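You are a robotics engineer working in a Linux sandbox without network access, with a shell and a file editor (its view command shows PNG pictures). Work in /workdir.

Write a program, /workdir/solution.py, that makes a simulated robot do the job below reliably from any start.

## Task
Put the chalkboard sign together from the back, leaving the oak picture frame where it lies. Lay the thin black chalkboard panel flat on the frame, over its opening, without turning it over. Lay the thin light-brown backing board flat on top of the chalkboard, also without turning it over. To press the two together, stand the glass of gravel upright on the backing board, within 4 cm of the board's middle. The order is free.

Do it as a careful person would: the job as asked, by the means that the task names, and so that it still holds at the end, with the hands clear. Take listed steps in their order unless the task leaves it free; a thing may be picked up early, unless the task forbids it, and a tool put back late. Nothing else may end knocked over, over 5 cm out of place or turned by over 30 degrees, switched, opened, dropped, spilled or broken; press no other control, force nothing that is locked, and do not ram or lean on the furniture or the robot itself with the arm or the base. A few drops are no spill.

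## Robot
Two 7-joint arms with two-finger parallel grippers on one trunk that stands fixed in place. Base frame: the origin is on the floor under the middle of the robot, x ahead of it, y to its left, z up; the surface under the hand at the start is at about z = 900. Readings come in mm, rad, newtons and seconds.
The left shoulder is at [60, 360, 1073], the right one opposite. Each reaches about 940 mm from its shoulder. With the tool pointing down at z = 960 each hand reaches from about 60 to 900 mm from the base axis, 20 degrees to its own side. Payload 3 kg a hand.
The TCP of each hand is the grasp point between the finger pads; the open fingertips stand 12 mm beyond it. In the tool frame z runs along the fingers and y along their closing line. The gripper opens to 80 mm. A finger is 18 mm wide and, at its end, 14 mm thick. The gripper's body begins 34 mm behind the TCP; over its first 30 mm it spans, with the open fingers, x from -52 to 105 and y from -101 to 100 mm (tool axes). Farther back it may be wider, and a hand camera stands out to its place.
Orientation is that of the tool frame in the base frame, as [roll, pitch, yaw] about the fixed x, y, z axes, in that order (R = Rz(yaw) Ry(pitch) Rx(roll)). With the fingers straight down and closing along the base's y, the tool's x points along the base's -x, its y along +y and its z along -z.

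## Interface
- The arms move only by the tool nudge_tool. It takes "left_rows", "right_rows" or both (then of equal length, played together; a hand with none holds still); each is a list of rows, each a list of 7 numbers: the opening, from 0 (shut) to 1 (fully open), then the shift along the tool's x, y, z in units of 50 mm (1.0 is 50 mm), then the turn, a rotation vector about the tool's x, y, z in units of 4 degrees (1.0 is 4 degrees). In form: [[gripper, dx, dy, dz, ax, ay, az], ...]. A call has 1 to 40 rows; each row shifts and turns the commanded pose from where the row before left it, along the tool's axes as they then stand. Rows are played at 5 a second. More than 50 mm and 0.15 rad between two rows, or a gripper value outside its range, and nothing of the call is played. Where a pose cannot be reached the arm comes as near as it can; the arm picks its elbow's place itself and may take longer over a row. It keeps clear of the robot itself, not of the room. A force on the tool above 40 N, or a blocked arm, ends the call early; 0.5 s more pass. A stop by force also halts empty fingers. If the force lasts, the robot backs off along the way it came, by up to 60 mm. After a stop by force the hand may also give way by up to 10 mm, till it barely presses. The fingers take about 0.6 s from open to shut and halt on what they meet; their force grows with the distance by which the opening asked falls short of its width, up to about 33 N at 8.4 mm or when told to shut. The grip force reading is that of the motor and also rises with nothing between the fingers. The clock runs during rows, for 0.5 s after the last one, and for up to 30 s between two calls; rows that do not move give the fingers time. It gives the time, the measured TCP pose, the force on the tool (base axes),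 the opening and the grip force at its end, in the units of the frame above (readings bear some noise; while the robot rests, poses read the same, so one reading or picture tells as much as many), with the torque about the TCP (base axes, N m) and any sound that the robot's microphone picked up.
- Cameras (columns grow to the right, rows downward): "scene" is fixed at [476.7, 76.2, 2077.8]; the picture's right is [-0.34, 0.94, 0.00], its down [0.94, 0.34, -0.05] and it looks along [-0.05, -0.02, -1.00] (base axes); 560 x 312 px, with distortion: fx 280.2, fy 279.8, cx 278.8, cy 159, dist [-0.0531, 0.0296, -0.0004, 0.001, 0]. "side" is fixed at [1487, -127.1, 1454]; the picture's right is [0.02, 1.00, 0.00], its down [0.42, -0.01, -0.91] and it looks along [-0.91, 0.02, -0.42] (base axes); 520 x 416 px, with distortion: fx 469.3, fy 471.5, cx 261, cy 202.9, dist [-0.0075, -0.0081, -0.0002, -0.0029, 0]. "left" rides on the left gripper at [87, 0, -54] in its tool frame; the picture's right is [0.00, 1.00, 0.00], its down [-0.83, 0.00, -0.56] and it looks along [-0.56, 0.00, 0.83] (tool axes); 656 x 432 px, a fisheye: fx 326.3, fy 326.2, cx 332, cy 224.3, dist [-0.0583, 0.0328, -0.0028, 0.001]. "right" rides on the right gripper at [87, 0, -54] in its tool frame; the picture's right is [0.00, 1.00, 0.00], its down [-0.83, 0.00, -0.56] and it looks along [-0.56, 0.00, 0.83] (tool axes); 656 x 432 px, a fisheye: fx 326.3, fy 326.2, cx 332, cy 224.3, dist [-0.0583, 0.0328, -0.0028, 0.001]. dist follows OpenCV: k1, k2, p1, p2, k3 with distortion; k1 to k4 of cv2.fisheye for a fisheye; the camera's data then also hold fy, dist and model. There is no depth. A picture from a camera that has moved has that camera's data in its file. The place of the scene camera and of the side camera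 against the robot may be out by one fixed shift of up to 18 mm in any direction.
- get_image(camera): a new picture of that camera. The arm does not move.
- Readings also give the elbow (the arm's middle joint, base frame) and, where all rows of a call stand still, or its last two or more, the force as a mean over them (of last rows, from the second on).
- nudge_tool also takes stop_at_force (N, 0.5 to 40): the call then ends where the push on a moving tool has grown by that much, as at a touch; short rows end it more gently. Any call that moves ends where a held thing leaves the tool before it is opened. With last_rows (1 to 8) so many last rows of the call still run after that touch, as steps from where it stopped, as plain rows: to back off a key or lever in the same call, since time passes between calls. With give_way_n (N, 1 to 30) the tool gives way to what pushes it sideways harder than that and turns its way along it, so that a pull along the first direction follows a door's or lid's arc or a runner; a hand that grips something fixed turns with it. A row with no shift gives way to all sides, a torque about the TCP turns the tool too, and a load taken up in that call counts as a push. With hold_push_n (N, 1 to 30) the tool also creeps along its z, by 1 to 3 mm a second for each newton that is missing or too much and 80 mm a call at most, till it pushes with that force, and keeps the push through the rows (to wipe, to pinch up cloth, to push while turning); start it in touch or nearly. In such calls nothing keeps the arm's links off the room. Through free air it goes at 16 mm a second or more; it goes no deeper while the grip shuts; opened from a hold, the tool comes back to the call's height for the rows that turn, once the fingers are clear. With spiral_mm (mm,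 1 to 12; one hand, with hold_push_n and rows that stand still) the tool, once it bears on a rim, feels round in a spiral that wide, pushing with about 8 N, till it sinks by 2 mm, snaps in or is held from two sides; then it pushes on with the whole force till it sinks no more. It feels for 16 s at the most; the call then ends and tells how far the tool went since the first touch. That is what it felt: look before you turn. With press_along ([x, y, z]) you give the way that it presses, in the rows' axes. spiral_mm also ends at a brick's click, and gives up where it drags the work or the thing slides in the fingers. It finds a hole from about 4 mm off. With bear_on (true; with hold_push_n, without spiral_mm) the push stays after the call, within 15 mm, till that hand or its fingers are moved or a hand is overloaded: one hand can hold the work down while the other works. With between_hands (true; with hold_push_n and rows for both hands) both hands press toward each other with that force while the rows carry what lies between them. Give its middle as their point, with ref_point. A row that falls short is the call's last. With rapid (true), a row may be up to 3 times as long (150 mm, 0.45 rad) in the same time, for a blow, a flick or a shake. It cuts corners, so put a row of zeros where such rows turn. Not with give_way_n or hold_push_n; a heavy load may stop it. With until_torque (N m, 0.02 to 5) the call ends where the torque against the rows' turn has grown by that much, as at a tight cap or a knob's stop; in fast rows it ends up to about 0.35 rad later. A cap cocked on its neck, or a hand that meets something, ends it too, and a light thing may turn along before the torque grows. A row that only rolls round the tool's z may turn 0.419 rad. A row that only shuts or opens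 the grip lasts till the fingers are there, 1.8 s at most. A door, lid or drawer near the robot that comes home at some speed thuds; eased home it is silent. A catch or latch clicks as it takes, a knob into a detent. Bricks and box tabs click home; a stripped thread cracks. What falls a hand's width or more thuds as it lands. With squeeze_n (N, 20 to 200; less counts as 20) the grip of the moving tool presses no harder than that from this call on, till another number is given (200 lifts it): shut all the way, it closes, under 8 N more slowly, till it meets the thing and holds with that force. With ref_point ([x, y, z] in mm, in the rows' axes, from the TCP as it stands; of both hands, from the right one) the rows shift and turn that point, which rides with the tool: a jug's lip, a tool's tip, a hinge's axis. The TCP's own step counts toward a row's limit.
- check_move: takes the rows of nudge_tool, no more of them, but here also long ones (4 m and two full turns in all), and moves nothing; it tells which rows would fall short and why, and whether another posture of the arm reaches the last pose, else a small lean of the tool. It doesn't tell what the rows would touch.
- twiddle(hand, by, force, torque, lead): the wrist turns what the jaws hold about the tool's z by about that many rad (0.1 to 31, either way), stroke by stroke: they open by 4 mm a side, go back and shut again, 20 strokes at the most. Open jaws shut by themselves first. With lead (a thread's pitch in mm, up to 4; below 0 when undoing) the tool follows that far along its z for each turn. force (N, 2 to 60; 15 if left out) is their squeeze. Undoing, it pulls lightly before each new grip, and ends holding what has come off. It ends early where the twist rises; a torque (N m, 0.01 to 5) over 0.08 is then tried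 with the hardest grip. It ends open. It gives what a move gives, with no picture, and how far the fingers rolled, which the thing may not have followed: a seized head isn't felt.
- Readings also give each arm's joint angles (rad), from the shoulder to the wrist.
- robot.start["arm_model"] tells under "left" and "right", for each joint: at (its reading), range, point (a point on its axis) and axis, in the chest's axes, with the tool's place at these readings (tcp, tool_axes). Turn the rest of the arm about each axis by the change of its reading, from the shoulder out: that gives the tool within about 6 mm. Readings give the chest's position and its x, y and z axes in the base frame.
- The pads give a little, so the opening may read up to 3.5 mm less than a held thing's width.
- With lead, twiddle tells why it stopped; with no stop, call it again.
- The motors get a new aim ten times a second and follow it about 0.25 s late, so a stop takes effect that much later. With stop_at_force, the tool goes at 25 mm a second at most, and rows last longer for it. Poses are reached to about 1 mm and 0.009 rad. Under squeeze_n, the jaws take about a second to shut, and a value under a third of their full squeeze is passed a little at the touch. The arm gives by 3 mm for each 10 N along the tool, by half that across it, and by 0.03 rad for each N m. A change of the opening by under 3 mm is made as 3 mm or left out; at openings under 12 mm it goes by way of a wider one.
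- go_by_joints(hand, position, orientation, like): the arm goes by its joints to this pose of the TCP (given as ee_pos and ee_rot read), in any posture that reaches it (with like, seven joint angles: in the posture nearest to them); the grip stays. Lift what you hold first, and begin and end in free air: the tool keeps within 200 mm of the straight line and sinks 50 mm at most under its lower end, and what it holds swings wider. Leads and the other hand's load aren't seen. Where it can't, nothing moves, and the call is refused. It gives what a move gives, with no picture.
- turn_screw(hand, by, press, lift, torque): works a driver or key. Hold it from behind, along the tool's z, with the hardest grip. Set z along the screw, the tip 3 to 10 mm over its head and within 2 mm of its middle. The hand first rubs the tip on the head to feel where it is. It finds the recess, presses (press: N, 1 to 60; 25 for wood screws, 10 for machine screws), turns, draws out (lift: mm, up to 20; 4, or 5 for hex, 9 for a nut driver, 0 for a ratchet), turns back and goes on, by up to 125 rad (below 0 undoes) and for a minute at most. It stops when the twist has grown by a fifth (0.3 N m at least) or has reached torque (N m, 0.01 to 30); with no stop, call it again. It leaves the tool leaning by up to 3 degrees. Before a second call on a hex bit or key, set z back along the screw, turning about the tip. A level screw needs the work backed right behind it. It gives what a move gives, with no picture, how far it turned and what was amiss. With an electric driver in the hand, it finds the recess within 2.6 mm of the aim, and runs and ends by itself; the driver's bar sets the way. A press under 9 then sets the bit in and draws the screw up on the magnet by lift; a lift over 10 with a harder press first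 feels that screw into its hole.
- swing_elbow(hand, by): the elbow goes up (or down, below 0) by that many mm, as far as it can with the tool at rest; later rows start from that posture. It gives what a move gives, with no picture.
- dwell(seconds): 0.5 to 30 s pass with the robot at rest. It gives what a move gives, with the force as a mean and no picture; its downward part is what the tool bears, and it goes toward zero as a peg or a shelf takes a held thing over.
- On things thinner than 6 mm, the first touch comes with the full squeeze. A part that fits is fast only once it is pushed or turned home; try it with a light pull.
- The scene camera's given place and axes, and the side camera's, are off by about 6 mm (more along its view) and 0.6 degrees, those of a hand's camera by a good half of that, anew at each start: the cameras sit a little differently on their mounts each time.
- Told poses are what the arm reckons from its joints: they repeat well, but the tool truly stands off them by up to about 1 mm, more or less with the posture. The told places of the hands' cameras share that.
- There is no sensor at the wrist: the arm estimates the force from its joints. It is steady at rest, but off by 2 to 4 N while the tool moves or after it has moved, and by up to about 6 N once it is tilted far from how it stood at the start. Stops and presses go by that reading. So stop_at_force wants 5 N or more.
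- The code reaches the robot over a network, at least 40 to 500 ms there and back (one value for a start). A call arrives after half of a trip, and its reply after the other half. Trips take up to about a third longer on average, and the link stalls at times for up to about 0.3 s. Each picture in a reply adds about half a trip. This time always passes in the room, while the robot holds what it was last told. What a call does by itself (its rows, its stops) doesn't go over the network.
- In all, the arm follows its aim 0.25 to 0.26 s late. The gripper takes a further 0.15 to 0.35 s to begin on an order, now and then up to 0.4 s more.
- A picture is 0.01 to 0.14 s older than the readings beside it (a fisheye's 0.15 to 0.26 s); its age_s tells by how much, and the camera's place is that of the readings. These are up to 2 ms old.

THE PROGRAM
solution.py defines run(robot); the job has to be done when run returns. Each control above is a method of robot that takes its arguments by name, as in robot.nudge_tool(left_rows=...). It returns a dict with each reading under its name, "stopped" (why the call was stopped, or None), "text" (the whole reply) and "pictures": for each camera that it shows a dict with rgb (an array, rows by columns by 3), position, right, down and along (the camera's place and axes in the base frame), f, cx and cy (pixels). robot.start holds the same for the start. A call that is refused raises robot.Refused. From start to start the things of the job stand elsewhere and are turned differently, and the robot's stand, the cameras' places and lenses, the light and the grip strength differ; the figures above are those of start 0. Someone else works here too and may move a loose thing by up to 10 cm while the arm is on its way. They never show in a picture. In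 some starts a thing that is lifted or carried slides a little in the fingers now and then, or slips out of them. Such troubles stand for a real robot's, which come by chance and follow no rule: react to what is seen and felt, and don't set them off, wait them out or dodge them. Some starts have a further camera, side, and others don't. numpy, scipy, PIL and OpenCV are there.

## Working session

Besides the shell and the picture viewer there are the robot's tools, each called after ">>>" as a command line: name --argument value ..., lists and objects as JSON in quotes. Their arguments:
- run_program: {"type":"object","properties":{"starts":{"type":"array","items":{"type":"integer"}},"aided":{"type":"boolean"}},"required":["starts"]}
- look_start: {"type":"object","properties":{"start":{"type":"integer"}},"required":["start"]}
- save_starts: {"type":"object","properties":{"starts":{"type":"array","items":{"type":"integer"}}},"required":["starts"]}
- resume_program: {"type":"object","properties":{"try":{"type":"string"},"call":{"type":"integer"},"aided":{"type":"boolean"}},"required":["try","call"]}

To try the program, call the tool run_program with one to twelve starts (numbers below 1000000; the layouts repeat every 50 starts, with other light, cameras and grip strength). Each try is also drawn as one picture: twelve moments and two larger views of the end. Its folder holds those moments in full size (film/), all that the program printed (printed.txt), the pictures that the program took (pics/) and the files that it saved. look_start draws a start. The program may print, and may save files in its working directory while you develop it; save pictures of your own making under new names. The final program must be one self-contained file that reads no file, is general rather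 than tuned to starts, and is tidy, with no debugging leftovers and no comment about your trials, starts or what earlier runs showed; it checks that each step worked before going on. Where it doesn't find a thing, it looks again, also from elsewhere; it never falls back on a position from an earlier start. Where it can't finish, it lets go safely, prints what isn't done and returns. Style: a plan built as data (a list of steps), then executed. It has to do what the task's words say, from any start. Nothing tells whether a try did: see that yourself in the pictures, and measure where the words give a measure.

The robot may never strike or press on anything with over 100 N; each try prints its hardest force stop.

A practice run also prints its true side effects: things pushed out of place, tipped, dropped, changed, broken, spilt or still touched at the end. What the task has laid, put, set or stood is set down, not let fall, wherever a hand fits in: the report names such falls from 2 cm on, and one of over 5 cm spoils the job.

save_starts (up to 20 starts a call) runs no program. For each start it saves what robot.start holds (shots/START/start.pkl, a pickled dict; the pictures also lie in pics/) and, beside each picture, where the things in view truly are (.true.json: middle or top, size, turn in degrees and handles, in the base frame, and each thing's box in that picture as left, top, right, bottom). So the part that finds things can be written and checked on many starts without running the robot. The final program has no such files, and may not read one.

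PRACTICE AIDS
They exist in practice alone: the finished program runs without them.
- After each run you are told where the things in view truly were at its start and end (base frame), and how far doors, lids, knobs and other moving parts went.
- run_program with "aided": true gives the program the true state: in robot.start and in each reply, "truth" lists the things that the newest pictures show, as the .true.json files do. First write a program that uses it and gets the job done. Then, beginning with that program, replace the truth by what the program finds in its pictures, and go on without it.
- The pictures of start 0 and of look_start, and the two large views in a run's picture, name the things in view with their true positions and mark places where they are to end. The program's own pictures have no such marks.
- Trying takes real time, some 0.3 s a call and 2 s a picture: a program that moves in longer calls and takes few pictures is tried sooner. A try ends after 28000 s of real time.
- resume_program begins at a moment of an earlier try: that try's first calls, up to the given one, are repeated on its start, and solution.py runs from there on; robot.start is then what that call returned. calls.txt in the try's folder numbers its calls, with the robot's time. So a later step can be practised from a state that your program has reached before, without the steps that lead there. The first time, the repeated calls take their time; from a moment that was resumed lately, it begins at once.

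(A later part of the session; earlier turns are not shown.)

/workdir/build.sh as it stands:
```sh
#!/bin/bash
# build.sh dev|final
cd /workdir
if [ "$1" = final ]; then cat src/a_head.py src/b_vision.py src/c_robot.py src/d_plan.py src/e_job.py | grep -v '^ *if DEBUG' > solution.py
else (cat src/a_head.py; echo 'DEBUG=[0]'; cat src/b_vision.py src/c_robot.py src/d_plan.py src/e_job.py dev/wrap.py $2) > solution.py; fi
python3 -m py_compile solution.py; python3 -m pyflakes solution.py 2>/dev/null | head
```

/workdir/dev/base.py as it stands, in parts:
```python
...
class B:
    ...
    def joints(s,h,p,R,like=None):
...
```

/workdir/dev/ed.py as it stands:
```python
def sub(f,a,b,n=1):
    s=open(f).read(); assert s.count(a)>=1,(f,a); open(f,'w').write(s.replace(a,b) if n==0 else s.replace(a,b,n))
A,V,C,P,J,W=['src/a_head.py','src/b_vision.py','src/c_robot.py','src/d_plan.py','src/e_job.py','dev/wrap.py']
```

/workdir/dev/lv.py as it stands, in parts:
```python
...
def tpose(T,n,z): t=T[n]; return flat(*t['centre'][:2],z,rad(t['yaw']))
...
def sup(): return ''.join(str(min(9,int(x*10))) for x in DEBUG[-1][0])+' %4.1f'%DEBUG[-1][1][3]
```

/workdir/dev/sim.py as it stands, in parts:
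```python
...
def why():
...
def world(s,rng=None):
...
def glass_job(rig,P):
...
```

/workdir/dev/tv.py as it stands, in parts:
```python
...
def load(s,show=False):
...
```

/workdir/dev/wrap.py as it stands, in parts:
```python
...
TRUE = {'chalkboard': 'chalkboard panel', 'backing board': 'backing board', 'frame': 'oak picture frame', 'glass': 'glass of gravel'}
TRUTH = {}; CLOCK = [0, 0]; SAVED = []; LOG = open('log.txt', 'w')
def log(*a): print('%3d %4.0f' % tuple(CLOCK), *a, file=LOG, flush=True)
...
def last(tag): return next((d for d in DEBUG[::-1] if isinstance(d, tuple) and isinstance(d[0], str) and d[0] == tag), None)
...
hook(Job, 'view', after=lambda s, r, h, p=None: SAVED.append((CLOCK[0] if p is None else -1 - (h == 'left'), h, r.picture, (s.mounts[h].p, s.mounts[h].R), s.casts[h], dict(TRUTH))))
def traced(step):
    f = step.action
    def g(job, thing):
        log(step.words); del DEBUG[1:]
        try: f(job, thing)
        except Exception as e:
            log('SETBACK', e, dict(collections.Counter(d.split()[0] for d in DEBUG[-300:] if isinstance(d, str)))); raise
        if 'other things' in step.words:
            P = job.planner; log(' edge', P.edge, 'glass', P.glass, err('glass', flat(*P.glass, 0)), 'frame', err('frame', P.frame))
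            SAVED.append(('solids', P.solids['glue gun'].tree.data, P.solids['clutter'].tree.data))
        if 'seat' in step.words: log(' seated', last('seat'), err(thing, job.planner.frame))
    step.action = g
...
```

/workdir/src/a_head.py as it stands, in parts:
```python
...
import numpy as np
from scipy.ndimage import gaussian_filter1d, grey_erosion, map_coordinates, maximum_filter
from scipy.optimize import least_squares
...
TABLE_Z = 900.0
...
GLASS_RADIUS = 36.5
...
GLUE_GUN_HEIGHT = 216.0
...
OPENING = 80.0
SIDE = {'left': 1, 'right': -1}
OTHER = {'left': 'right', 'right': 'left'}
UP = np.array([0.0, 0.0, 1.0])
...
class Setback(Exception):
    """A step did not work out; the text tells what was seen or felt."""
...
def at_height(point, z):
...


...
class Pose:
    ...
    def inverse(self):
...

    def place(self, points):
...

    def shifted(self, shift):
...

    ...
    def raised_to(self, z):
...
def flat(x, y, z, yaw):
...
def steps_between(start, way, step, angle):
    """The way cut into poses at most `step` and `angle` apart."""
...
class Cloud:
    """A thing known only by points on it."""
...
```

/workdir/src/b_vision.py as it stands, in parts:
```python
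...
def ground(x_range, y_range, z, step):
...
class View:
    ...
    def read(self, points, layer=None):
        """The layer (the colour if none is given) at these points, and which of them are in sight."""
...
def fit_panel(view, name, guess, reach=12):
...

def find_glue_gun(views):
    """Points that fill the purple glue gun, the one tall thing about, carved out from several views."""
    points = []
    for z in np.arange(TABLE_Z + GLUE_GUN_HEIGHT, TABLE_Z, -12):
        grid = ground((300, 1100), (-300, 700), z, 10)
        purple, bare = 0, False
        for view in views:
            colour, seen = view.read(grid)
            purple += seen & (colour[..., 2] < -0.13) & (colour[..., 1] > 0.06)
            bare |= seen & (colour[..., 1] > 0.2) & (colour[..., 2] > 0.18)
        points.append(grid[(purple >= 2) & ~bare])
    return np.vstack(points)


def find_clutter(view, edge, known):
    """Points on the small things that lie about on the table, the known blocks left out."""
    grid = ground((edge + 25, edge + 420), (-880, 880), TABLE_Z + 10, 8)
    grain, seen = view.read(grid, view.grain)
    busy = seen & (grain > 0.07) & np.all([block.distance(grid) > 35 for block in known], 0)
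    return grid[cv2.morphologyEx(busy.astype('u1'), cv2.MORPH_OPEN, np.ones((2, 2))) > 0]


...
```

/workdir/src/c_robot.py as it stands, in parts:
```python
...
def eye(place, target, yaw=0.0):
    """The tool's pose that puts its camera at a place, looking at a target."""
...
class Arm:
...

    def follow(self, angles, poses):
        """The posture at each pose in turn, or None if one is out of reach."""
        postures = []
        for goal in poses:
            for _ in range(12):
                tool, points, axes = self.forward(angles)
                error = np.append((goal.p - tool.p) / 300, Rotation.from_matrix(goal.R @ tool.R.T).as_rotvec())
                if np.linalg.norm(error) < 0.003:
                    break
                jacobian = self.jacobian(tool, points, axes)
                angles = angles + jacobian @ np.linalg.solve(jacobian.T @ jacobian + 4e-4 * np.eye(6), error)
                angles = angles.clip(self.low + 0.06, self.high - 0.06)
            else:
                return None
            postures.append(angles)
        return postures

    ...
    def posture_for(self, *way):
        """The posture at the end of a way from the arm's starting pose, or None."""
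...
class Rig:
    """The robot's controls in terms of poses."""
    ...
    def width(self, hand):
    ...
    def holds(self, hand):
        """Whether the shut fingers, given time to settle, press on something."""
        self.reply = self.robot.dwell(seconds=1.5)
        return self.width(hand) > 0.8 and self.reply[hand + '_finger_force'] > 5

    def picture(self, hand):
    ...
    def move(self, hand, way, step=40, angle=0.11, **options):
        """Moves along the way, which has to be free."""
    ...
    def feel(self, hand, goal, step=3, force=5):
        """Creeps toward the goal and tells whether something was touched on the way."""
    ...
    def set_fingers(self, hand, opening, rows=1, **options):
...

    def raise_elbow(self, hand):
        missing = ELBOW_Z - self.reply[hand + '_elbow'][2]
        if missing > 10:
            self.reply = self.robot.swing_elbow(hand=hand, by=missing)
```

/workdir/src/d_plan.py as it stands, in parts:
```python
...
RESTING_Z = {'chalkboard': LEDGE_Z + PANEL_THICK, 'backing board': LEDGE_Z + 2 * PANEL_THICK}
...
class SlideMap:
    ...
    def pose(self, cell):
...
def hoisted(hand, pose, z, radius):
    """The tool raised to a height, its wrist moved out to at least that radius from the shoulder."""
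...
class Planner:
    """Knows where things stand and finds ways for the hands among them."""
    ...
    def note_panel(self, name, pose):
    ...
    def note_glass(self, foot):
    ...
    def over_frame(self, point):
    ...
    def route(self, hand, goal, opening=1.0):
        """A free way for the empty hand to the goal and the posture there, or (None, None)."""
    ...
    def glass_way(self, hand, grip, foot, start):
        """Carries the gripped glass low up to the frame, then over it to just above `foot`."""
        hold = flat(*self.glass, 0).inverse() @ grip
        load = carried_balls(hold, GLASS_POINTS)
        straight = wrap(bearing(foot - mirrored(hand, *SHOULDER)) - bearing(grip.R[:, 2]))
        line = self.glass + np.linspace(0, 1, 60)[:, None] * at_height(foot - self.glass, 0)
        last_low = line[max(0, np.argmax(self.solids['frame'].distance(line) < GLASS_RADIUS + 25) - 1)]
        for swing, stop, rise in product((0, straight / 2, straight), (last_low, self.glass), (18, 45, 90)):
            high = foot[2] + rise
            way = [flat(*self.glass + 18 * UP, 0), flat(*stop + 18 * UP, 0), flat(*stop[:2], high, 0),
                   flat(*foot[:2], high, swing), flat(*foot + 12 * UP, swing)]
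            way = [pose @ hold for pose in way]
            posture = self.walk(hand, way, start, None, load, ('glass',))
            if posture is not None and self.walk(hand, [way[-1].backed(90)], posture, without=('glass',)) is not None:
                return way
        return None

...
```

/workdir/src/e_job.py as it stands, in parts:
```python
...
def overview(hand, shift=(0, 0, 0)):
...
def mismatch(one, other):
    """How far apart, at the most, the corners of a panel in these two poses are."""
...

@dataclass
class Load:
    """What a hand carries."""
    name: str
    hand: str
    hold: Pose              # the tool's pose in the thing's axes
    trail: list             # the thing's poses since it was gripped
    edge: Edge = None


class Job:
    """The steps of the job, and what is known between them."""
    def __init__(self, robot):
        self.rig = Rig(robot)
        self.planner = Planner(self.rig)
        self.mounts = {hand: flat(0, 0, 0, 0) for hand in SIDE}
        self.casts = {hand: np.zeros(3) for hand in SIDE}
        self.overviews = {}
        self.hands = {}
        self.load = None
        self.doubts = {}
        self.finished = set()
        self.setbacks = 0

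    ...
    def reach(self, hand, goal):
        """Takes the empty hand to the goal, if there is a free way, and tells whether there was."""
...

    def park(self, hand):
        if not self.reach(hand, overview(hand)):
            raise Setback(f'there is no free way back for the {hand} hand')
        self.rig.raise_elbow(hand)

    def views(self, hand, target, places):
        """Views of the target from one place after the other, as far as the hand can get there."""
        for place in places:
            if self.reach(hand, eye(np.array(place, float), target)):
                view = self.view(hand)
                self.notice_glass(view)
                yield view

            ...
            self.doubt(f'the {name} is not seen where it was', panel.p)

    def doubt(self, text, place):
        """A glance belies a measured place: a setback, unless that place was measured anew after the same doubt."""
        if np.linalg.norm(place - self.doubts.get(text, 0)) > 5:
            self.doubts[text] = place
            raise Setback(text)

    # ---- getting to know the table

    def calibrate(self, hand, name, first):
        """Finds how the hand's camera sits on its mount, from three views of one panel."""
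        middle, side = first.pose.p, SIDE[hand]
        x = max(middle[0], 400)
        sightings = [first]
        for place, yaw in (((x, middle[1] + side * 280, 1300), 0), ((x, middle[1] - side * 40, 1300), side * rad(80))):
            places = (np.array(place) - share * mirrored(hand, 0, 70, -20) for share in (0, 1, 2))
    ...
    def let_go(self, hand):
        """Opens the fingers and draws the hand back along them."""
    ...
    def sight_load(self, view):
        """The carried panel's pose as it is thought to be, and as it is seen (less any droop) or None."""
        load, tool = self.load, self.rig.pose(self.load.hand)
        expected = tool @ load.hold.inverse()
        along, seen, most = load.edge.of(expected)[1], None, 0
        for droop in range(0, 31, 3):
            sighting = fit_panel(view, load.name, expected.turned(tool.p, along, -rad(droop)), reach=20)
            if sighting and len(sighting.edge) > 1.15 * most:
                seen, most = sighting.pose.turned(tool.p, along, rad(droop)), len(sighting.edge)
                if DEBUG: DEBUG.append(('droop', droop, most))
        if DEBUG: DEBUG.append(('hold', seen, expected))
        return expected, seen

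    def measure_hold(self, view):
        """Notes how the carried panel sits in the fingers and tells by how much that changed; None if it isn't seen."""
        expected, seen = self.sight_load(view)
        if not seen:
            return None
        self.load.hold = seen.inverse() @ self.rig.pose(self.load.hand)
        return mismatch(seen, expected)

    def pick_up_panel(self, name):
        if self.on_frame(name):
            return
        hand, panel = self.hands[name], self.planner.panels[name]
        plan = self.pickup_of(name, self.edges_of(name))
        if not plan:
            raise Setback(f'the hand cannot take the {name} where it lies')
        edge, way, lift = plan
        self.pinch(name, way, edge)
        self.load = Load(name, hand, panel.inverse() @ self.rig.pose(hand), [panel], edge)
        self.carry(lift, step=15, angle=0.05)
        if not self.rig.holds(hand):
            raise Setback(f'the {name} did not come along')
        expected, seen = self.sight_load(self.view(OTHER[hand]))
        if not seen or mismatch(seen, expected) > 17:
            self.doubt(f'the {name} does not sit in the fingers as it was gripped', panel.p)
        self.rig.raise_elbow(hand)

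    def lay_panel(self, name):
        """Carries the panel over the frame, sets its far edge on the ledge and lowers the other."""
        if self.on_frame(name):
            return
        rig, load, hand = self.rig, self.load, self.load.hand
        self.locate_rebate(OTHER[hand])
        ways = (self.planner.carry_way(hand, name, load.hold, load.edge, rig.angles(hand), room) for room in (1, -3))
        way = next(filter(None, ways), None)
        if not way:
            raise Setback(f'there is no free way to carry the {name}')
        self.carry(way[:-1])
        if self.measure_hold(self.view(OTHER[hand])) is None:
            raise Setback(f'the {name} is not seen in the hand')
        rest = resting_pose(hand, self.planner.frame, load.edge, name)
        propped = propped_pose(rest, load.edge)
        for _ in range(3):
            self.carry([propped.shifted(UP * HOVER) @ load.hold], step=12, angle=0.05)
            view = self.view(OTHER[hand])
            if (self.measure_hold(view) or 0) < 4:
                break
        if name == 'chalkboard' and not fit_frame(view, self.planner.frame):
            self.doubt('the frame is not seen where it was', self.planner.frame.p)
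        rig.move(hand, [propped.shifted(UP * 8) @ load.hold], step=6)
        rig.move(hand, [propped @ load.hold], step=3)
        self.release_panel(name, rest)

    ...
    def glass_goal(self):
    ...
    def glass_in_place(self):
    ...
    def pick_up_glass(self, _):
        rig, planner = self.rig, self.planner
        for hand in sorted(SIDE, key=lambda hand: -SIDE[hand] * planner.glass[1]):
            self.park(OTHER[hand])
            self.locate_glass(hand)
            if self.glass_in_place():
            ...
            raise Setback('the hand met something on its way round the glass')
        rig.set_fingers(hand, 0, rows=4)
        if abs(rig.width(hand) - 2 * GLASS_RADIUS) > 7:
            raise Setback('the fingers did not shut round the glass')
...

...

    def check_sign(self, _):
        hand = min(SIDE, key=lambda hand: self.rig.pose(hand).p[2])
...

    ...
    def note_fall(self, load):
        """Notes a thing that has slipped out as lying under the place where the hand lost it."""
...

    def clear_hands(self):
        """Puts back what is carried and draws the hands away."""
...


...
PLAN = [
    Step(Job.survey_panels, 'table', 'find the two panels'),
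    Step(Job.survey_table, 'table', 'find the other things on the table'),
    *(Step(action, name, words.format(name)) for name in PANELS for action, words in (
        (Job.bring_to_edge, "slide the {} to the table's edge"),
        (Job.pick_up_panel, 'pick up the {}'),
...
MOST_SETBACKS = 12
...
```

>>> resume_program --try "021_start121" --call 189 --aided true

```text
start 121: the program ran to its end; ended at 400 s after 11 calls; force stops 0; side effects: gravel cup is still touched; picture: runs/024_start121/film.png
truly, at the start (base frame, mm): chalkboard panel middle [353.0, 486.0, 901.0], turned 179.0 degrees; oak picture frame middle [425.0, 75.0, 921.0], turned 88.0 degrees; backing board middle [370.0, -350.0, 901.0], turned -180.0 degrees; glass of gravel middle [908.0, 22.0, 950.0], turned -5.0 degrees; cordless glue gun middle [693.0, 343.0, 1025.0], turned -14.0 degrees; glue gun trigger middle [671.0, 348.0, 1038.0], slid to -0.0 (shut 0.0, open 14.0); cotton rag middle [567.0, -422.0, 907.0], its own corners [[523.0, -335.0, 907.0], [532.0, -538.0, 909.0], [644.0, -510.0, 901.0], [593.0, -308.0, 901.0]], 44% lying open; battery pack middle [646.0, 354.0, 923.0], turned -14.0 degrees; lettering sheet middle [755.0, -412.0, 900.0], its own corners [[619.0, -299.0, 900.0], [612.0, -515.0, 900.0], [891.0, -524.0, 900.0], [898.0, -309.0, 900.0]], 100% lying open; chalk marker middle [589.0, -620.0, 908.0], turned 2.0 degrees; staple gun lever middle [882.0, -296.0, 911.0], turned to -0.0 degrees (shut 0.0, open 25.0); masking tape middle [500.0, -645.0, 912.0], turned -70.0 degrees; pencil middle [615.0, -635.0, 904.0], turned 86.0 degrees
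truly, at the end (base frame, mm): chalkboard panel middle [424.0, 76.0, 938.0], turned 88.0 degrees; oak picture frame middle [425.0, 75.0, 921.0], turned 88.0 degrees; backing board middle [424.0, 75.0, 940.0], turned -92.0 degrees; glass of gravel middle [700.0, 45.0, 968.0], turned -5.0 degrees; glue gun trigger middle [671.0, 348.0, 1038.0], slid to -0.0 (shut 0.0, open 14.0); cordless glue gun middle [693.0, 343.0, 1025.0], turned -14.0 degrees; battery pack middle [646.0, 354.0, 923.0], turned -14.0 degrees; staple gun lever middle [882.0, -296.0, 911.0], turned to -0.0 degrees (shut 0.0, open 25.0); staple gun middle [954.0, -288.0, 911.0], turned -90.0 degrees; cotton rag middle [567.0, -422.0, 907.0], its own corners [[523.0, -335.0, 907.0], [532.0, -538.0, 909.0], [644.0, -510.0, 901.0], [593.0, -308.0, 901.0]], 44% lying open
truly, parts that move: glue gun trigger slides from 0 (shut) to 14 (open) mm: -0 at the start, -0 to -0 on the way, -0 at the end; staple gun lever turns from 0 (shut) to 25 (open) degrees: -0 at the start, -0 to -0 on the way, -0 at the end
shut 387.2 [903.2  22.5 988.5] w 74.0 f 21.8 [1.0, 4.6, 2.5]  ([908.0, 22.0, 950.0], 0)
lift 388.4 [ 902.8   21.9 1004.9] w 74.0 f 21.8 [1.3, 1.3, -5.0]  ([908.0, 21.0, 966.0], 0)
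dwell 389.6 [ 903.1   21.9 1005.4] w 74.0 f 21.9 [1.3, 1.3, -5.2]  ([908.0, 21.0, 967.0], 0)
carry 390.9 [ 873.2   26.6 1006.4] w 74.0 f 22.0 [0.6, 0.4, -4.2]  ([878.0, 26.0, 968.0], 0)
carry 392.0 [ 844.5   29.2 1006.6] w 74.0 f 22.2 [1.7, 0.0, -3.5]  ([849.0, 28.0, 968.0], 0)
carry 393.2 [ 813.4   31.9 1006.9] w 74.0 f 21.5 [1.5, -0.5, -4.1]  ([818.0, 31.0, 969.0], 0)
carry 394.4 [ 782.9   36.4 1005.9] w 74.0 f 22.0 [3.0, 0.3, -4.0]  ([788.0, 36.0, 968.0], 0)
carry 395.6 [ 754.7   39.3 1007.2] w 74.0 f 21.8 [1.8, 0.4, -3.5]  ([760.0, 38.0, 969.0], 0)
carry 396.8 [ 724.5   42.6 1006.4] w 74.0 f 21.7 [2.2, -0.4, -5.1]  ([730.0, 42.0, 968.0], 0)
carry 398.0 [ 694.3   46.8 1006.2] w 74.0 f 22.3 [3.3, 0.6, -3.9]  ([699.0, 46.0, 968.0], 0)
dwell 400.2 [ 694.8   46.3 1006.3] w 74.0 f 21.6 [3.0, 0.5, -3.3]  ([700.0, 45.0, 968.0], 0)
```

```bash
cd /workdir; cat > solution.py <<'EOF'
import pickle
def run(robot):
    r = dict(robot.start); pickle.dump(r, open('state.pkl', 'wb'))
    for h in ('left', 'right'): print(h, r[h + '_ee_pos'], r[h + '_joint angles'], r[h + '_elbow'], 'arm_model' in r)
EOF
```

```text
(no output)
```

>>> resume_program --try "021_start163" --call 190

```text
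start 163: the program ran to its end; ended at 382 s after 0 calls; force stops 0; side effects: none; picture: runs/025_start163/film.png
truly, at the start (base frame, mm): chalkboard panel middle [420.0, 410.0, 901.0], turned 0.0 degrees; oak picture frame middle [466.0, 0.0, 921.0], turned 2.0 degrees; backing board middle [420.0, -400.0, 901.0], turned 180.0 degrees; glass of gravel middle [929.0, -68.0, 950.0], turned -89.0 degrees; cordless glue gun middle [743.0, 292.0, 1025.0], turned -14.0 degrees; glue gun trigger middle [721.0, 298.0, 1038.0], slid to -0.0 (shut 0.0, open 14.0); cotton rag middle [617.0, -472.0, 907.0], its own corners [[573.0, -385.0, 907.0], [582.0, -588.0, 909.0], [694.0, -560.0, 901.0], [643.0, -358.0, 901.0]], 44% lying open; battery pack middle [696.0, 304.0, 923.0], turned -14.0 degrees; lettering sheet middle [805.0, -462.0, 900.0], its own corners [[669.0, -350.0, 900.0], [662.0, -565.0, 900.0], [941.0, -575.0, 900.0], [948.0, -359.0, 900.0]], 100% lying open; staple gun lever middle [932.0, -346.0, 911.0], turned to -0.0 degrees (shut 0.0, open 25.0)
truly, at the end (base frame, mm): chalkboard panel middle [466.0, 1.0, 938.0], turned 2.0 degrees; oak picture frame middle [466.0, 0.0, 921.0], turned 2.0 degrees; backing board middle [465.0, 0.0, 940.0], turned -178.0 degrees; glass of gravel middle [469.0, 0.0, 991.0], turned -89.0 degrees; cordless glue gun middle [743.0, 292.0, 1025.0], turned -14.0 degrees; glue gun trigger middle [721.0, 298.0, 1038.0], slid to -0.0 (shut 0.0, open 14.0); battery pack middle [696.0, 304.0, 923.0], turned -14.0 degrees
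truly, parts that move: glue gun trigger slides from 0 (shut) to 14 (open) mm: -0 at the start, -0 to -0 on the way, -0 at the end; staple gun lever turns from 0 (shut) to 25 (open) degrees: -0 at the start, -0 to -0 on the way, -0 at the end
left [527.9, 292.8, 1335.6] [-0.08, 0.147, 0.188, 1.147, 0.113, 2.257, 0.145] [187.0, 354.9, 1374.0] True
right [428.3, -11.9, 1063.9] [2.857, 0.583, -1.918, 2.651, 0.744, 0.086, 0.012] [-62.1, -243.1, 1352.0] True
```

>>> resume_program --try "021_start126" --call 198

```text
start 126: the program ran to its end; ended at 440 s after 0 calls; force stops 0; side effects: none; picture: runs/026_start126/film.png
truly, at the start (base frame, mm): chalkboard panel middle [400.0, 446.0, 901.0], turned -7.0 degrees; oak picture frame middle [582.0, 28.0, 921.0], turned -85.0 degrees; backing board middle [370.0, -350.0, 901.0], turned 180.0 degrees; glass of gravel middle [902.0, -33.0, 950.0], turned 52.0 degrees; glue gun trigger middle [671.0, 348.0, 1038.0], slid to -0.0 (shut 0.0, open 14.0); cotton rag middle [567.0, -422.0, 907.0], its own corners [[523.0, -335.0, 907.0], [532.0, -538.0, 909.0], [644.0, -510.0, 901.0], [593.0, -308.0, 901.0]], 44% lying open; cordless glue gun middle [693.0, 342.0, 1025.0], turned -14.0 degrees; lettering sheet middle [755.0, -412.0, 900.0], its own corners [[619.0, -300.0, 900.0], [612.0, -515.0, 900.0], [891.0, -525.0, 900.0], [898.0, -309.0, 900.0]], 100% lying open; battery pack middle [646.0, 354.0, 923.0], turned -14.0 degrees; staple gun lever middle [882.0, -296.0, 911.0], turned to -0.0 degrees (shut 0.0, open 25.0); chalk marker middle [589.0, -620.0, 908.0], turned 2.0 degrees
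truly, at the end (base frame, mm): chalkboard panel middle [302.0, 610.0, 901.0], turned -19.0 degrees; oak picture frame middle [582.0, 28.0, 921.0], turned -85.0 degrees; backing board middle [370.0, -350.0, 901.0], turned 180.0 degrees; glass of gravel middle [902.0, -33.0, 950.0], turned 52.0 degrees; cordless glue gun middle [693.0, 342.0, 1025.0], turned -14.0 degrees; glue gun trigger middle [671.0, 348.0, 1038.0], slid to -0.0 (shut 0.0, open 14.0); battery pack middle [646.0, 354.0, 923.0], turned -14.0 degrees
truly, parts that move: glue gun trigger slides from 0 (shut) to 14 (open) mm: -0 at the start, -0 to -0 on the way, -0 at the end; staple gun lever turns from 0 (shut) to 25 (open) degrees: -0 at the start, -0 to -0 on the way, -0 at the end
left [527.3, 295.2, 1335.4] [-0.826, 0.274, 1.145, 1.152, -0.052, 2.253, 0.312] [194.9, 395.8, 1367.9] True
right [604.7, -14.6, 1251.7] [0.36, 0.754, 0.335, 0.466, 0.061, 2.142, 0.627] [305.9, -238.9, 1250.0] True
```

```bash
cd /workdir; python3 - <<'EOF'
exec(open('dev/ed.py').read())
sub(C,'''                jacobian = self.jacobian(tool, points, axes)
                angles = angles + jacobian @ np.linalg.solve(jacobian.T @ jacobian + 4e-4 * np.eye(6), error)
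                angles = angles.clip(self.low + 0.06, self.high - 0.06)
''','''                angles = self.improved(angles, self.jacobian(tool, points, axes), error)
''')
sub(C,'''    def follow(self, angles, poses):''','''    def improved(self, angles, jacobian, error):
        """One damped step of the joints against the error; those at their limits leave the work to the others."""
        for _ in range(2):
            wanted = angles + jacobian @ np.linalg.solve(jacobian.T @ jacobian + 4e-4 * np.eye(6), error)
            allowed = wanted.clip(self.low + 0.06, self.high - 0.06)
            stuck = (allowed != wanted) & (np.abs(allowed - angles) < 0.001)
            if not stuck.any():
                break
            jacobian = jacobian * ~stuck[:, None]
        return allowed

    def follow(self, angles, poses):''')
EOF
cat > /tmp/t.py <<'EOF'
import pickle
DEBUG=[0]; exec(''.join(open(f'src/{n}.py').read() for n in('a_head','b_vision','c_robot','d_plan','e_job')))
np.set_printoptions(precision=2,suppress=True,linewidth=200)
for run in ('025_start163','026_start126'):
    class R: start=pickle.load(open(f'runs/{run}/state.pkl','rb'))
    rig=Rig(R); P=Planner(rig); arm=rig.arms['right']; print(run, arm.home)
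    way,q=P.route('right',overview('right')); print(way and len(way),q)
    here=rig.pose('right'); poses=[here]+steps_between(here,[overview('right')],30,.14); q=rig.angles('right')
    for p in poses:
        r=arm.follow(q,[p])
        if not r: print('fail',p.p); break
        q=r[0]; print(p.p,q)
EOF
python3 /tmp/t.py
```

```text
025_start163 [ 0.06 -0.07  0.02  1.85  0.    1.36  0.09]
1 [ 2.45 -0.22 -2.2   1.15  0.    2.25  0.26]
[ 428.3  -11.9 1063.9] [ 2.8   0.66 -1.85  2.62  0.98  0.15 -0.16]
[ 435.36  -32.01 1083.28] [ 2.8   0.75 -1.96  2.6   0.98  0.37 -0.2 ]
[ 442.42  -52.13 1102.67] [ 2.79  0.79 -2.07  2.56  0.92  0.56 -0.19]
[ 449.48  -72.24 1122.05] [ 2.76  0.8  -2.16  2.52  0.84  0.72 -0.18]
[ 456.54  -92.35 1141.44] [ 2.73  0.78 -2.24  2.46  0.76  0.87 -0.17]
[ 463.6  -112.47 1160.82] [ 2.68  0.75 -2.29  2.38  0.69  1.01 -0.16]
[ 470.66 -132.58 1180.21] [ 2.64  0.7  -2.34  2.3   0.62  1.15 -0.15]
[ 477.72 -152.69 1199.59] [ 2.59  0.64 -2.37  2.2   0.55  1.28 -0.14]
[ 484.78 -172.8  1218.97] [ 2.54  0.57 -2.38  2.09  0.49  1.41 -0.12]
[ 491.84 -192.92 1238.36] [ 2.49  0.48 -2.38  1.97  0.43  1.53 -0.09]
[ 498.9  -213.03 1257.74] [ 2.45  0.39 -2.37  1.85  0.36  1.66 -0.05]
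[ 505.96 -233.14 1277.13] [ 2.41  0.27 -2.34  1.71  0.29  1.79 -0.01]
[ 513.02 -253.26 1296.51] [ 2.39  0.14 -2.3   1.55  0.21  1.93  0.06]
[ 520.08 -273.37 1315.89] [ 2.39 -0.02 -2.25  1.37  0.12  2.08  0.14]
[ 527.14 -293.48 1335.28] [ 2.46 -0.22 -2.21  1.15  0.01  2.25  0.26]
026_start126 [ 0.13 -0.15  0.08  2.11  0.01  1.18  0.21]
None None
[ 604.7  -14.6 1251.7] [0.36 0.75 0.34 0.47 0.06 2.14 0.63]
[ 597.65  -39.95 1259.3 ] [0.4  0.89 0.28 0.16 0.08 2.32 0.62]
fail [ 590.6   -65.31 1266.9 ]
```

```bash
cd /workdir; cat > dev/g1.py <<'EOF'
import sys; a=sys.argv[1:]; sys.argv=sys.argv[:1]
exec(open('dev/sim.py').read())
import glob,re
for run in a:
    s=int(run.split('start')[1])%50
    rig,P,panels=world(s); true=P.solids['glue gun'].tree.data
    D=pickle.load(open(run+'/views.pkl','rb')); _,gun,cl=[d for d in D if d[0]=='solids'][-1]
    P.solids['glue gun']=Cloud(gun,18); P.solids['clutter']=Cloud(cl,10)
    for n in panels: P.note_panel(n,P.frame.raised_to(941))
    t=time.time(); why(); print(run,len(gun),gun.min(0),gun.max(0),'true',true.min(0),true.max(0),glass_job(rig,P),'%.0f'%(time.time()-t))
    im=np.full((500,900,3),255,'u1'); c=true.mean(0)
    for pts,col in((gun,(0,0,255)),(true,(0,160,0))):
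        for p in pts:
            cv2.circle(im,(int(p[1]-c[1]+250),int(p[0]-c[0]+250)),2 if col[2] else 1,col,-1); cv2.circle(im,(int(p[1]-c[1]+700),int(1300-p[2])),2 if col[2] else 1,col,-1)
    cv2.circle(im,(int(P.glass[1]-c[1]+250),int(P.glass[0]-c[0]+250)),37,(255,0,0),1); cv2.imwrite('/tmp/a.png',im)
EOF
python3 dev/g1.py runs/017_start58 runs/021_start108
```

```text
runs/017_start58 791 [620. 160. 912.] [ 830.  560. 1116.] true [625. 243. 912.] [ 851.  357. 1116.] ('right', 'pitch 55 swing 65 flip 0', 1) 27
runs/021_start108 943 [620. 150. 912.] [ 830.  580. 1116.] true [625. 243. 912.] [ 851.  357. 1116.] ('NO GLASS', {'glue': 1249, 'reach': 493, 'rebate': 4, 'load': 65}) 38
```

View /tmp/a.png

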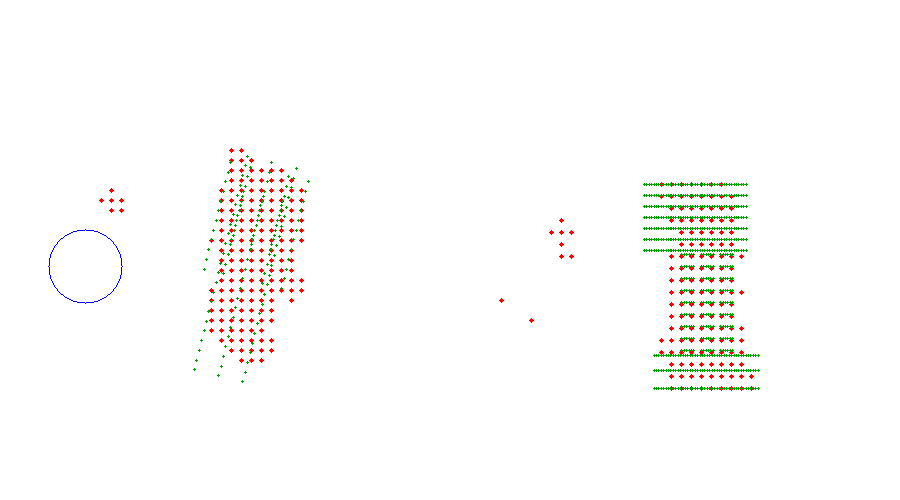

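```bash
cd /workdir; python3 - <<'EOF'
exec(open('dev/ed.py').read())
s=open(V).read()
a=s.index("def find_glue_gun(views):"); b=s.index("def find_clutter(")
s=s[:a]+'''def find_glue_gun(views):
    """Points that fill the purple glue gun, the one tall thing about, carved out from several views."""
    grids, filled = [], []
    for z in np.arange(TABLE_Z + GLUE_GUN_HEIGHT, TABLE_Z, -12):
        grids.append(ground((300, 1100), (-300, 700), z, 10))
        purple, bare = 0, False
        for view in views:
            colour, seen = view.read(grids[-1])
            purple += seen & (colour[..., 2] < -0.13) & (colour[..., 1] > 0.06)
            bare |= seen & (colour[..., 1] > 0.2) & (colour[..., 2] > 0.18)
        filled.append((purple >= 2) & ~bare)
    lumps = label(filled, np.ones((3, 3, 3)))[0]
    return np.array(grids)[(lumps > 0) & (np.bincount(lumps.ravel())[lumps] > 60)]


'''+s[b:]
open(V,'w').write(s)
sub(A,"grey_erosion, map_coordinates","grey_erosion, label, map_coordinates")
EOF
cat > dev/t5.py <<'EOF'
exec(open('dev/lv.py').read())
out=[]
for run in sorted(glob.glob('runs/01[7-9]_start*')+glob.glob('runs/021_start*')):
    Vs=views(run); D=pickle.load(open(run+'/views.pkl','rb'))
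    ks=[k for k in Vs if k>0]; fw=[k for k in ks if abs(Vs[k][1].camera.p[0]-560)<6 and abs(abs(Vs[k][1].camera.p[1])-220)<8][:2]
    g=find_glue_gun([Vs[k][1] for k in [-2,-1]+fw]); T=Vs[fw[0]][2]; c=np.array(T['cordless glue gun']['centre'])
    print(run[5:],len(g),(g.min(0)-c),(g.max(0)-c))
EOF
python3 dev/t5.py | awk '{printf "%s  ;", $0; if (NR%2==0) print ""}' | sed 's/  */ /g'
cat > /tmp/v1.py <<'EOF'
exec(open('dev/lv.py').read())
ims=[]
for run,c,name,tn in (('runs/021_start120',140,'backing board','backing board'),('runs/021_start126',72,'chalkboard','chalkboard panel')):
    h,v,T=views(run)[c]; tp=tpose(T,tn,T[tn]['centre'][2]+1); r=fit_panel(v,name,tp,20); print(tp.p,v.camera.p,r and len(r.edge),sup()); ims.append(v.picture['rgb'][...,::-1])
cv2.imwrite('/tmp/a.png',np.hstack(ims))
EOF
python3 /tmp/v1.py
```

```text
[ 627.   19. 1150.] [ 545.5   58.5 1326.5] None 6360  2.2
[ 586.   13. 1151.] [ 540.2  -26.6 1330. ] None 6260 -0.7Traceback (most recent call last):
  File "/workdir/dev/t5.py", line 6, in <module>
    g=find_glue_gun([Vs[k][1] for k in [-2,-1]+fw]); T=Vs[fw[0]][2]; c=np.array(T['cordless glue gun']['centre'])
                     ~~^^^
KeyError: -2
```

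View /tmp/a.png

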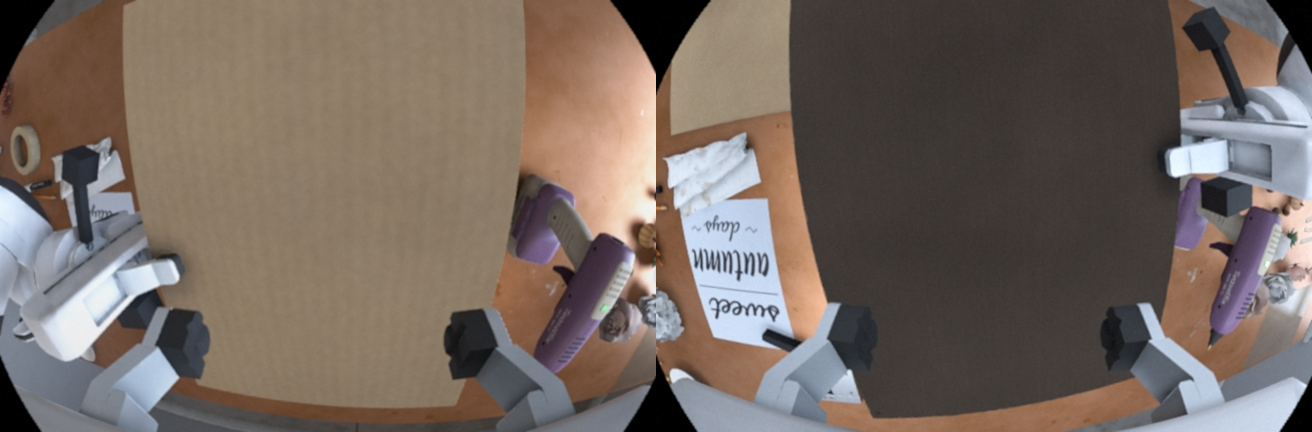

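```bash
cd /workdir; sed -i "s#glob.glob('runs/01\[7-9\]_start\*')#glob.glob('runs/01[89]_start*')#" dev/t5.py; python3 dev/t5.py | sed 's/  */ /g' | awk '{printf "%s ; ", $0; if (NR%3==0) print ""}'; python3 - <<'EOF'
import glob,re
lift=[];lev=[];hov=[]
for f in glob.glob('runs/019_start*/log.txt')+glob.glob('runs/02[01]_start*/log.txt'):
    k=None
    for l in open(f):
        if 'pick up the' in l: k=0
        if '  hold ' in l:
            m=re.search(r'float64\(([\d.]+)\), \((\d+), (\d+)\)',l); v=(float(m[1]),int(m[2]),int(m[3])) if m else None
            (lift if k==0 else lev if k==1 else hov).append(v); k+=1
for n,a in (('lift',lift),('level',lev),('hover',hov)):
    b=[x for x in a if x]; print(n,len(a),'None',a.count(None),'mis',sorted(x[0] for x in b)[-8:],'droop',[x for x in b if x[1]],'pts',sorted(x[2] for x in b)[:6])
EOF
```

```text
018_start51 764 [-123. -33. -113.] [87. 57. 91.] ; 018_start52 995 [-133. -32. -113.] [97. 78. 91.] ; 018_start54 829 [-113. -32. -113.] [97. 58. 91.] ; 
018_start55 939 [-113. -32. -113.] [87. 58. 91.] ; 018_start57 631 [-163. -33. -113.] [87. 57. 91.] ; 018_start59 752 [-133. -33. -113.] [87. 57. 91.] ; 
018_start60 843 [-123. -32. -113.] [87. 58. 91.] ; 018_start61 651 [-123. -32. -113.] [77. 58. 91.] ; 018_start62 831 [-123. -33. -113.] [87. 57. 91.] ; 
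018_start63 863 [-123. -33. -113.] [87. 57. 91.] ; 019_start110 856 [-123. -33. -113.] [87. 57. 91.] ; 019_start113 703 [-123. -33. -113.] [87. 57. 91.] ; 
019_start64 864 [-113. -33. -113.] [97. 57. 91.] ; 019_start67 662 [-103. -22. -113.] [87. 58. 91.] ; 019_start68 886 [-103. -32. -113.] [127. 58. 91.] ; 
019_start69 677 [-133. -33. -113.] [87. 47. 91.] ; 021_start100 813 [-143. -33. -113.] [97. 57. 91.] ; 021_start101 813 [-123. -33. -113.] [87. 57. 91.] ; 
021_start103 794 [-133. -32. -113.] [97. 58. 91.] ; 021_start106 911 [-113. -33. -113.] [87. 57. 91.] ; 021_start108 930 [-123. -33. -113.] [87. 57. 91.] ; 
021_start115 910 [-123. -32. -113.] [87. 88. 91.] ; 021_start116 769 [-143. -33. -113.] [87. 57. 91.] ; 021_start120 794 [-103. -33. -113.] [ 57. 347. 91.] ; 
021_start121 1063 [-103. -33. -113.] [87. 87. 91.] ; 021_start125 573 [-163. -33. -113.] [87. 57. 91.] ; 021_start126 1039 [-103. -32. -113.] [87. 88. 91.] ; 
021_start163 860 [-123. -32. -113.] [87. 58. 91.] ; lift 50 None 0 mis [6.8, 7.1, 8.1, 8.3, 8.4, 8.7, 10.9, 43.1] droop [(43.1, 6, 45)] pts [45, 56, 65, 72, 73, 73]
level 45 None 6 mis [4.7, 4.7, 5.0, 5.1, 5.2, 5.2, 5.6, 5.8] droop [] pts [59, 61, 85, 90, 97, 98]
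hover 39 None 0 mis [1.0, 1.0, 1.1, 1.1, 1.1, 1.2, 1.9, 2.7] droop [] pts [100, 109, 110, 110, 112, 113]
```

```bash
cd /workdir; cat > /tmp/e7.py <<'EOF'
exec(open('dev/ed.py').read())
# hover only
sub(J,'''        if self.measure_hold(self.view(OTHER[hand])) is None:
            raise Setback(f'the {name} is not seen in the hand')
''','')
sub(J,"if (self.measure_hold(view) or 0) < 4:","if self.measure_hold(view) < 4:")
sub(J,'''and tells by how much that changed; None if it isn't seen."""''','''and tells by how much that changed."""''')
sub(J,'''        if not seen:
            return None
        self.load.hold''','''        if not seen:
            raise Setback(f'the {self.load.name} is not seen in the hand')
        self.load.hold''')
sub(J,"for droop in range(0, 31, 3):","for droop in (0, 3, 6, 9):")
sub(J,"mismatch(seen, expected) > 17:\n            self.doubt(f'the {name} does not sit in the fingers as it was gripped', panel.p)","mismatch(seen, expected) > 15:\n            self.doubt(f'the {name} does not sit in the fingers as it was gripped', panel.p, times=2)")
# doubt
s=open(J).read()
a=s.index("    def doubt(self, text, place):"); b=s.index("    # ---- getting to know the table")
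s=s[:a]+'''    def doubt(self, text, place, times=1):
        """A glance can err: it makes a setback only so many times while the thing is measured in the same place."""
        if sum(text == earlier and np.linalg.norm(place - where) < 5 for earlier, where in self.doubts) < times:
            self.doubts.append((text, place))
            raise Setback(text)

'''+s[b:]
a=s.index("        rig.set_fingers(hand, 0, rows=4)\n"); b=s.index("    def check_sign(self, _):")
s=s[:a]+'''        rig.set_fingers(hand, (2 * GLASS_RADIUS - 9) / OPENING, rows=2)
        if not rig.holds(hand):
            raise Setback('the fingers did not shut round the glass')
        stand = flat(*planner.glass, 0)
        self.load = Load('glass', hand, stand.inverse() @ rig.pose(hand), [stand], view=self.view(hand))

    def set_glass_down(self):
        """Lowers the glass from the last place on its trail and tells whether it was felt to touch."""
        load, self.load = self.load, None
        here = load.trail[-1]
        foot = at_height(here.p, RESTING_Z['backing board'] if self.planner.over_frame(here.p) else TABLE_Z)
        self.planner.note_glass(foot)
        self.rig.move(load.hand, [here @ load.hold], step=12)
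        touched = self.rig.feel(load.hand, here.raised_to(foot[2] - 10) @ load.hold, step=3, force=6)
        self.let_go(load.hand)
        return touched

    def stand_glass(self, _):
        """Carries the glass onto the board, watching that it stays in the fingers while it is over the table."""
        if self.glass_in_place():
            return
        rig, load, hand = self.rig, self.load, self.load.hand
        way = self.planner.glass_way(hand, rig.pose(hand), self.glass_goal(), rig.angles(hand))
        if not way:
            raise Setback('there is no free way to carry the glass')
        for pose in way[:2]:
            self.carry([pose], step=15, angle=0.06)
            if DEBUG: log(' force', rig.reply[hand + '_contact_force'], rig.width(hand), rig.reply[hand + '_finger_force'])
            if not glass_stayed(load.view, self.view(hand), load.trail[0].p):
                self.doubt('the glass has slid in the fingers', load.trail[0].p, times=3)
        self.carry(way[2:], step=18, angle=0.06)
        if not self.set_glass_down():
            raise Setback('the glass did not touch the board')

'''+s[b:]
a=s.index("    def clear_hands(self):"); b=s.index("@dataclass\nclass Step")
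s=s[:a]+'''    def put_back(self):
        load = self.load
        if not self.rig.holds(load.hand):
            self.note_fall(load)
        elif load.name == 'glass':
            self.set_glass_down()
            return
        else:
            for pose in load.trail[::-1]:
                self.rig.move(load.hand, [pose @ load.hold], step=15, angle=0.05)
        self.load = None
        self.let_go(load.hand)

    def clear_hands(self):
        """Puts back what is carried and draws the hands away."""
        low = [hand for hand in SIDE if self.rig.pose(hand).p[2] < 1030 and not (self.load and self.load.hand == hand)]
        for hand in low:
            self.let_go(hand)
        if self.load:
            self.put_back()
        for hand in sorted(SIDE, key=lambda hand: -self.rig.pose(hand).p[2]):
            self.rig.opening[hand] = 1
            self.park(hand)


'''+s[b:]
a=s.index("    def park(self, hand):"); b=s.index("    def views(self, hand")
s=s[:a]+'''    def park(self, hand):
        """Brings the hand back to its overview and the arm into its usual posture, if need be by its joints."""
        rig, goal = self.rig, overview(hand)
        usual = rig.arms[hand].posture_for(goal)
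        if not self.reach(hand, goal) or np.abs(rig.angles(hand) - usual).max() > 1.6:
            if rig.pose(hand).p[2] < 1200:
                rig.move(hand, [hoisted(hand, rig.pose(hand), 1200, 320)], step=20)
            rig.go_by_joints(hand, goal, usual)
        rig.raise_elbow(hand)

'''+s[b:]
open(J,'w').write(s)
sub(J,"self.doubts = {}","self.doubts = []")
sub(J,"    edge: Edge = None\n","    edge: Edge = None       # where a panel is held\n    view: View = None       # how the glass looked to the hand that gripped it\n")
sub(C,'''        """Whether the shut fingers, given time to settle, press on something."""
        self.reply = self.robot.dwell(seconds=1.5)
        return self.width(hand) > 0.8 and self.reply[hand + '_finger_force'] > 5''','''        """Whether the fingers, given time to settle, are kept apart by something."""
        self.reply = self.robot.dwell(seconds=1.5)
        return self.width(hand) > self.opening[hand] * OPENING + 0.8 and self.reply[hand + '_finger_force'] > 5''')
sub(C,'''    def raise_elbow(self, hand):''','''    def go_by_joints(self, hand, goal, posture):
        angles = Rotation.from_matrix(goal.R).as_euler('xyz')
        if DEBUG: log(' BY JOINTS', hand, self.angles(hand))
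        self.reply = self.robot.go_by_joints(hand=hand, position=goal.p.tolist(), orientation=angles.tolist(),
                                             like=posture.tolist())

    def raise_elbow(self, hand):''')
sub(V,'''def find_glue_gun(views):''','''def glass_stayed(before, after, foot):
    """Whether the gravel of a glass, gripped where it stood, shows in the same place to the gripping hand's camera."""
    heap = before.camera.inverse().place(foot + UP * 35)
    patch, area = (view.read(view.camera.place(heap + ground((-size, size), (-size, size), 0, 0.5)), view.dark_lines)[0]
                   for view, size in ((before, 20), (after, 26)))
    if DEBUG: m = cv2.matchTemplate(area, patch, cv2.TM_CCOEFF_NORMED); DEBUG.append(('stay', round(float(m.max()), 2), (np.array(np.unravel_index(m.argmax(), m.shape)) - 12) / 2))
    return cv2.matchTemplate(area, patch, cv2.TM_CCOEFF_NORMED).max() > 0.5


def find_glue_gun(views):''')
sub(P,"(last_low, self.glass), (18, 45, 90)):","(last_low, self.glass), (25, 45, 90)):")
sub(P,"flat(*foot + 12 * UP, swing)]","flat(*foot + 20 * UP, swing)]")
sub(W,"def traced(step):","""_stayed = glass_stayed
def glass_stayed(*a):
    r = _stayed(*a); log(' stayed', last('stay')[1:], TRUTH[TRUE['glass']]['centre']); return r
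def traced(step):""")
sub(W,"log('SETBACK', e,","log('SETBACK', e, *[job.rig.angles(h) for h in SIDE if 'way' in str(e)],")
EOF
python3 /tmp/e7.py; cat > dev/force.py <<'EOF'

PLAN[2:10] = []
N = [0]; _carry = Job.carry; MOST_SETBACKS = 2
def carry(self, way, step=25, angle=0.07):
    hand, rig = self.load.hand, self.rig
    if len(way) > 1: N[0] += 1; raise Setback('enough')
    if len(self.load.trail) == 1 and self.setbacks in (0, 1):
        log('FORCED SLIDE, pitch', np.degrees(np.arcsin(-rig.pose(hand).R[2, 2])))
        o = rig.opening[hand]; g = rig.pose(hand); rig.set_fingers(hand, 1); rig.move(hand, [g.shifted(UP * (14, 5)[self.setbacks])]); rig.set_fingers(hand, o); rig.holds(hand)
    _carry(self, way, step, angle)
Job.carry = carry
EOF
./build.sh dev dev/force.py
```

```text
(no output)
```

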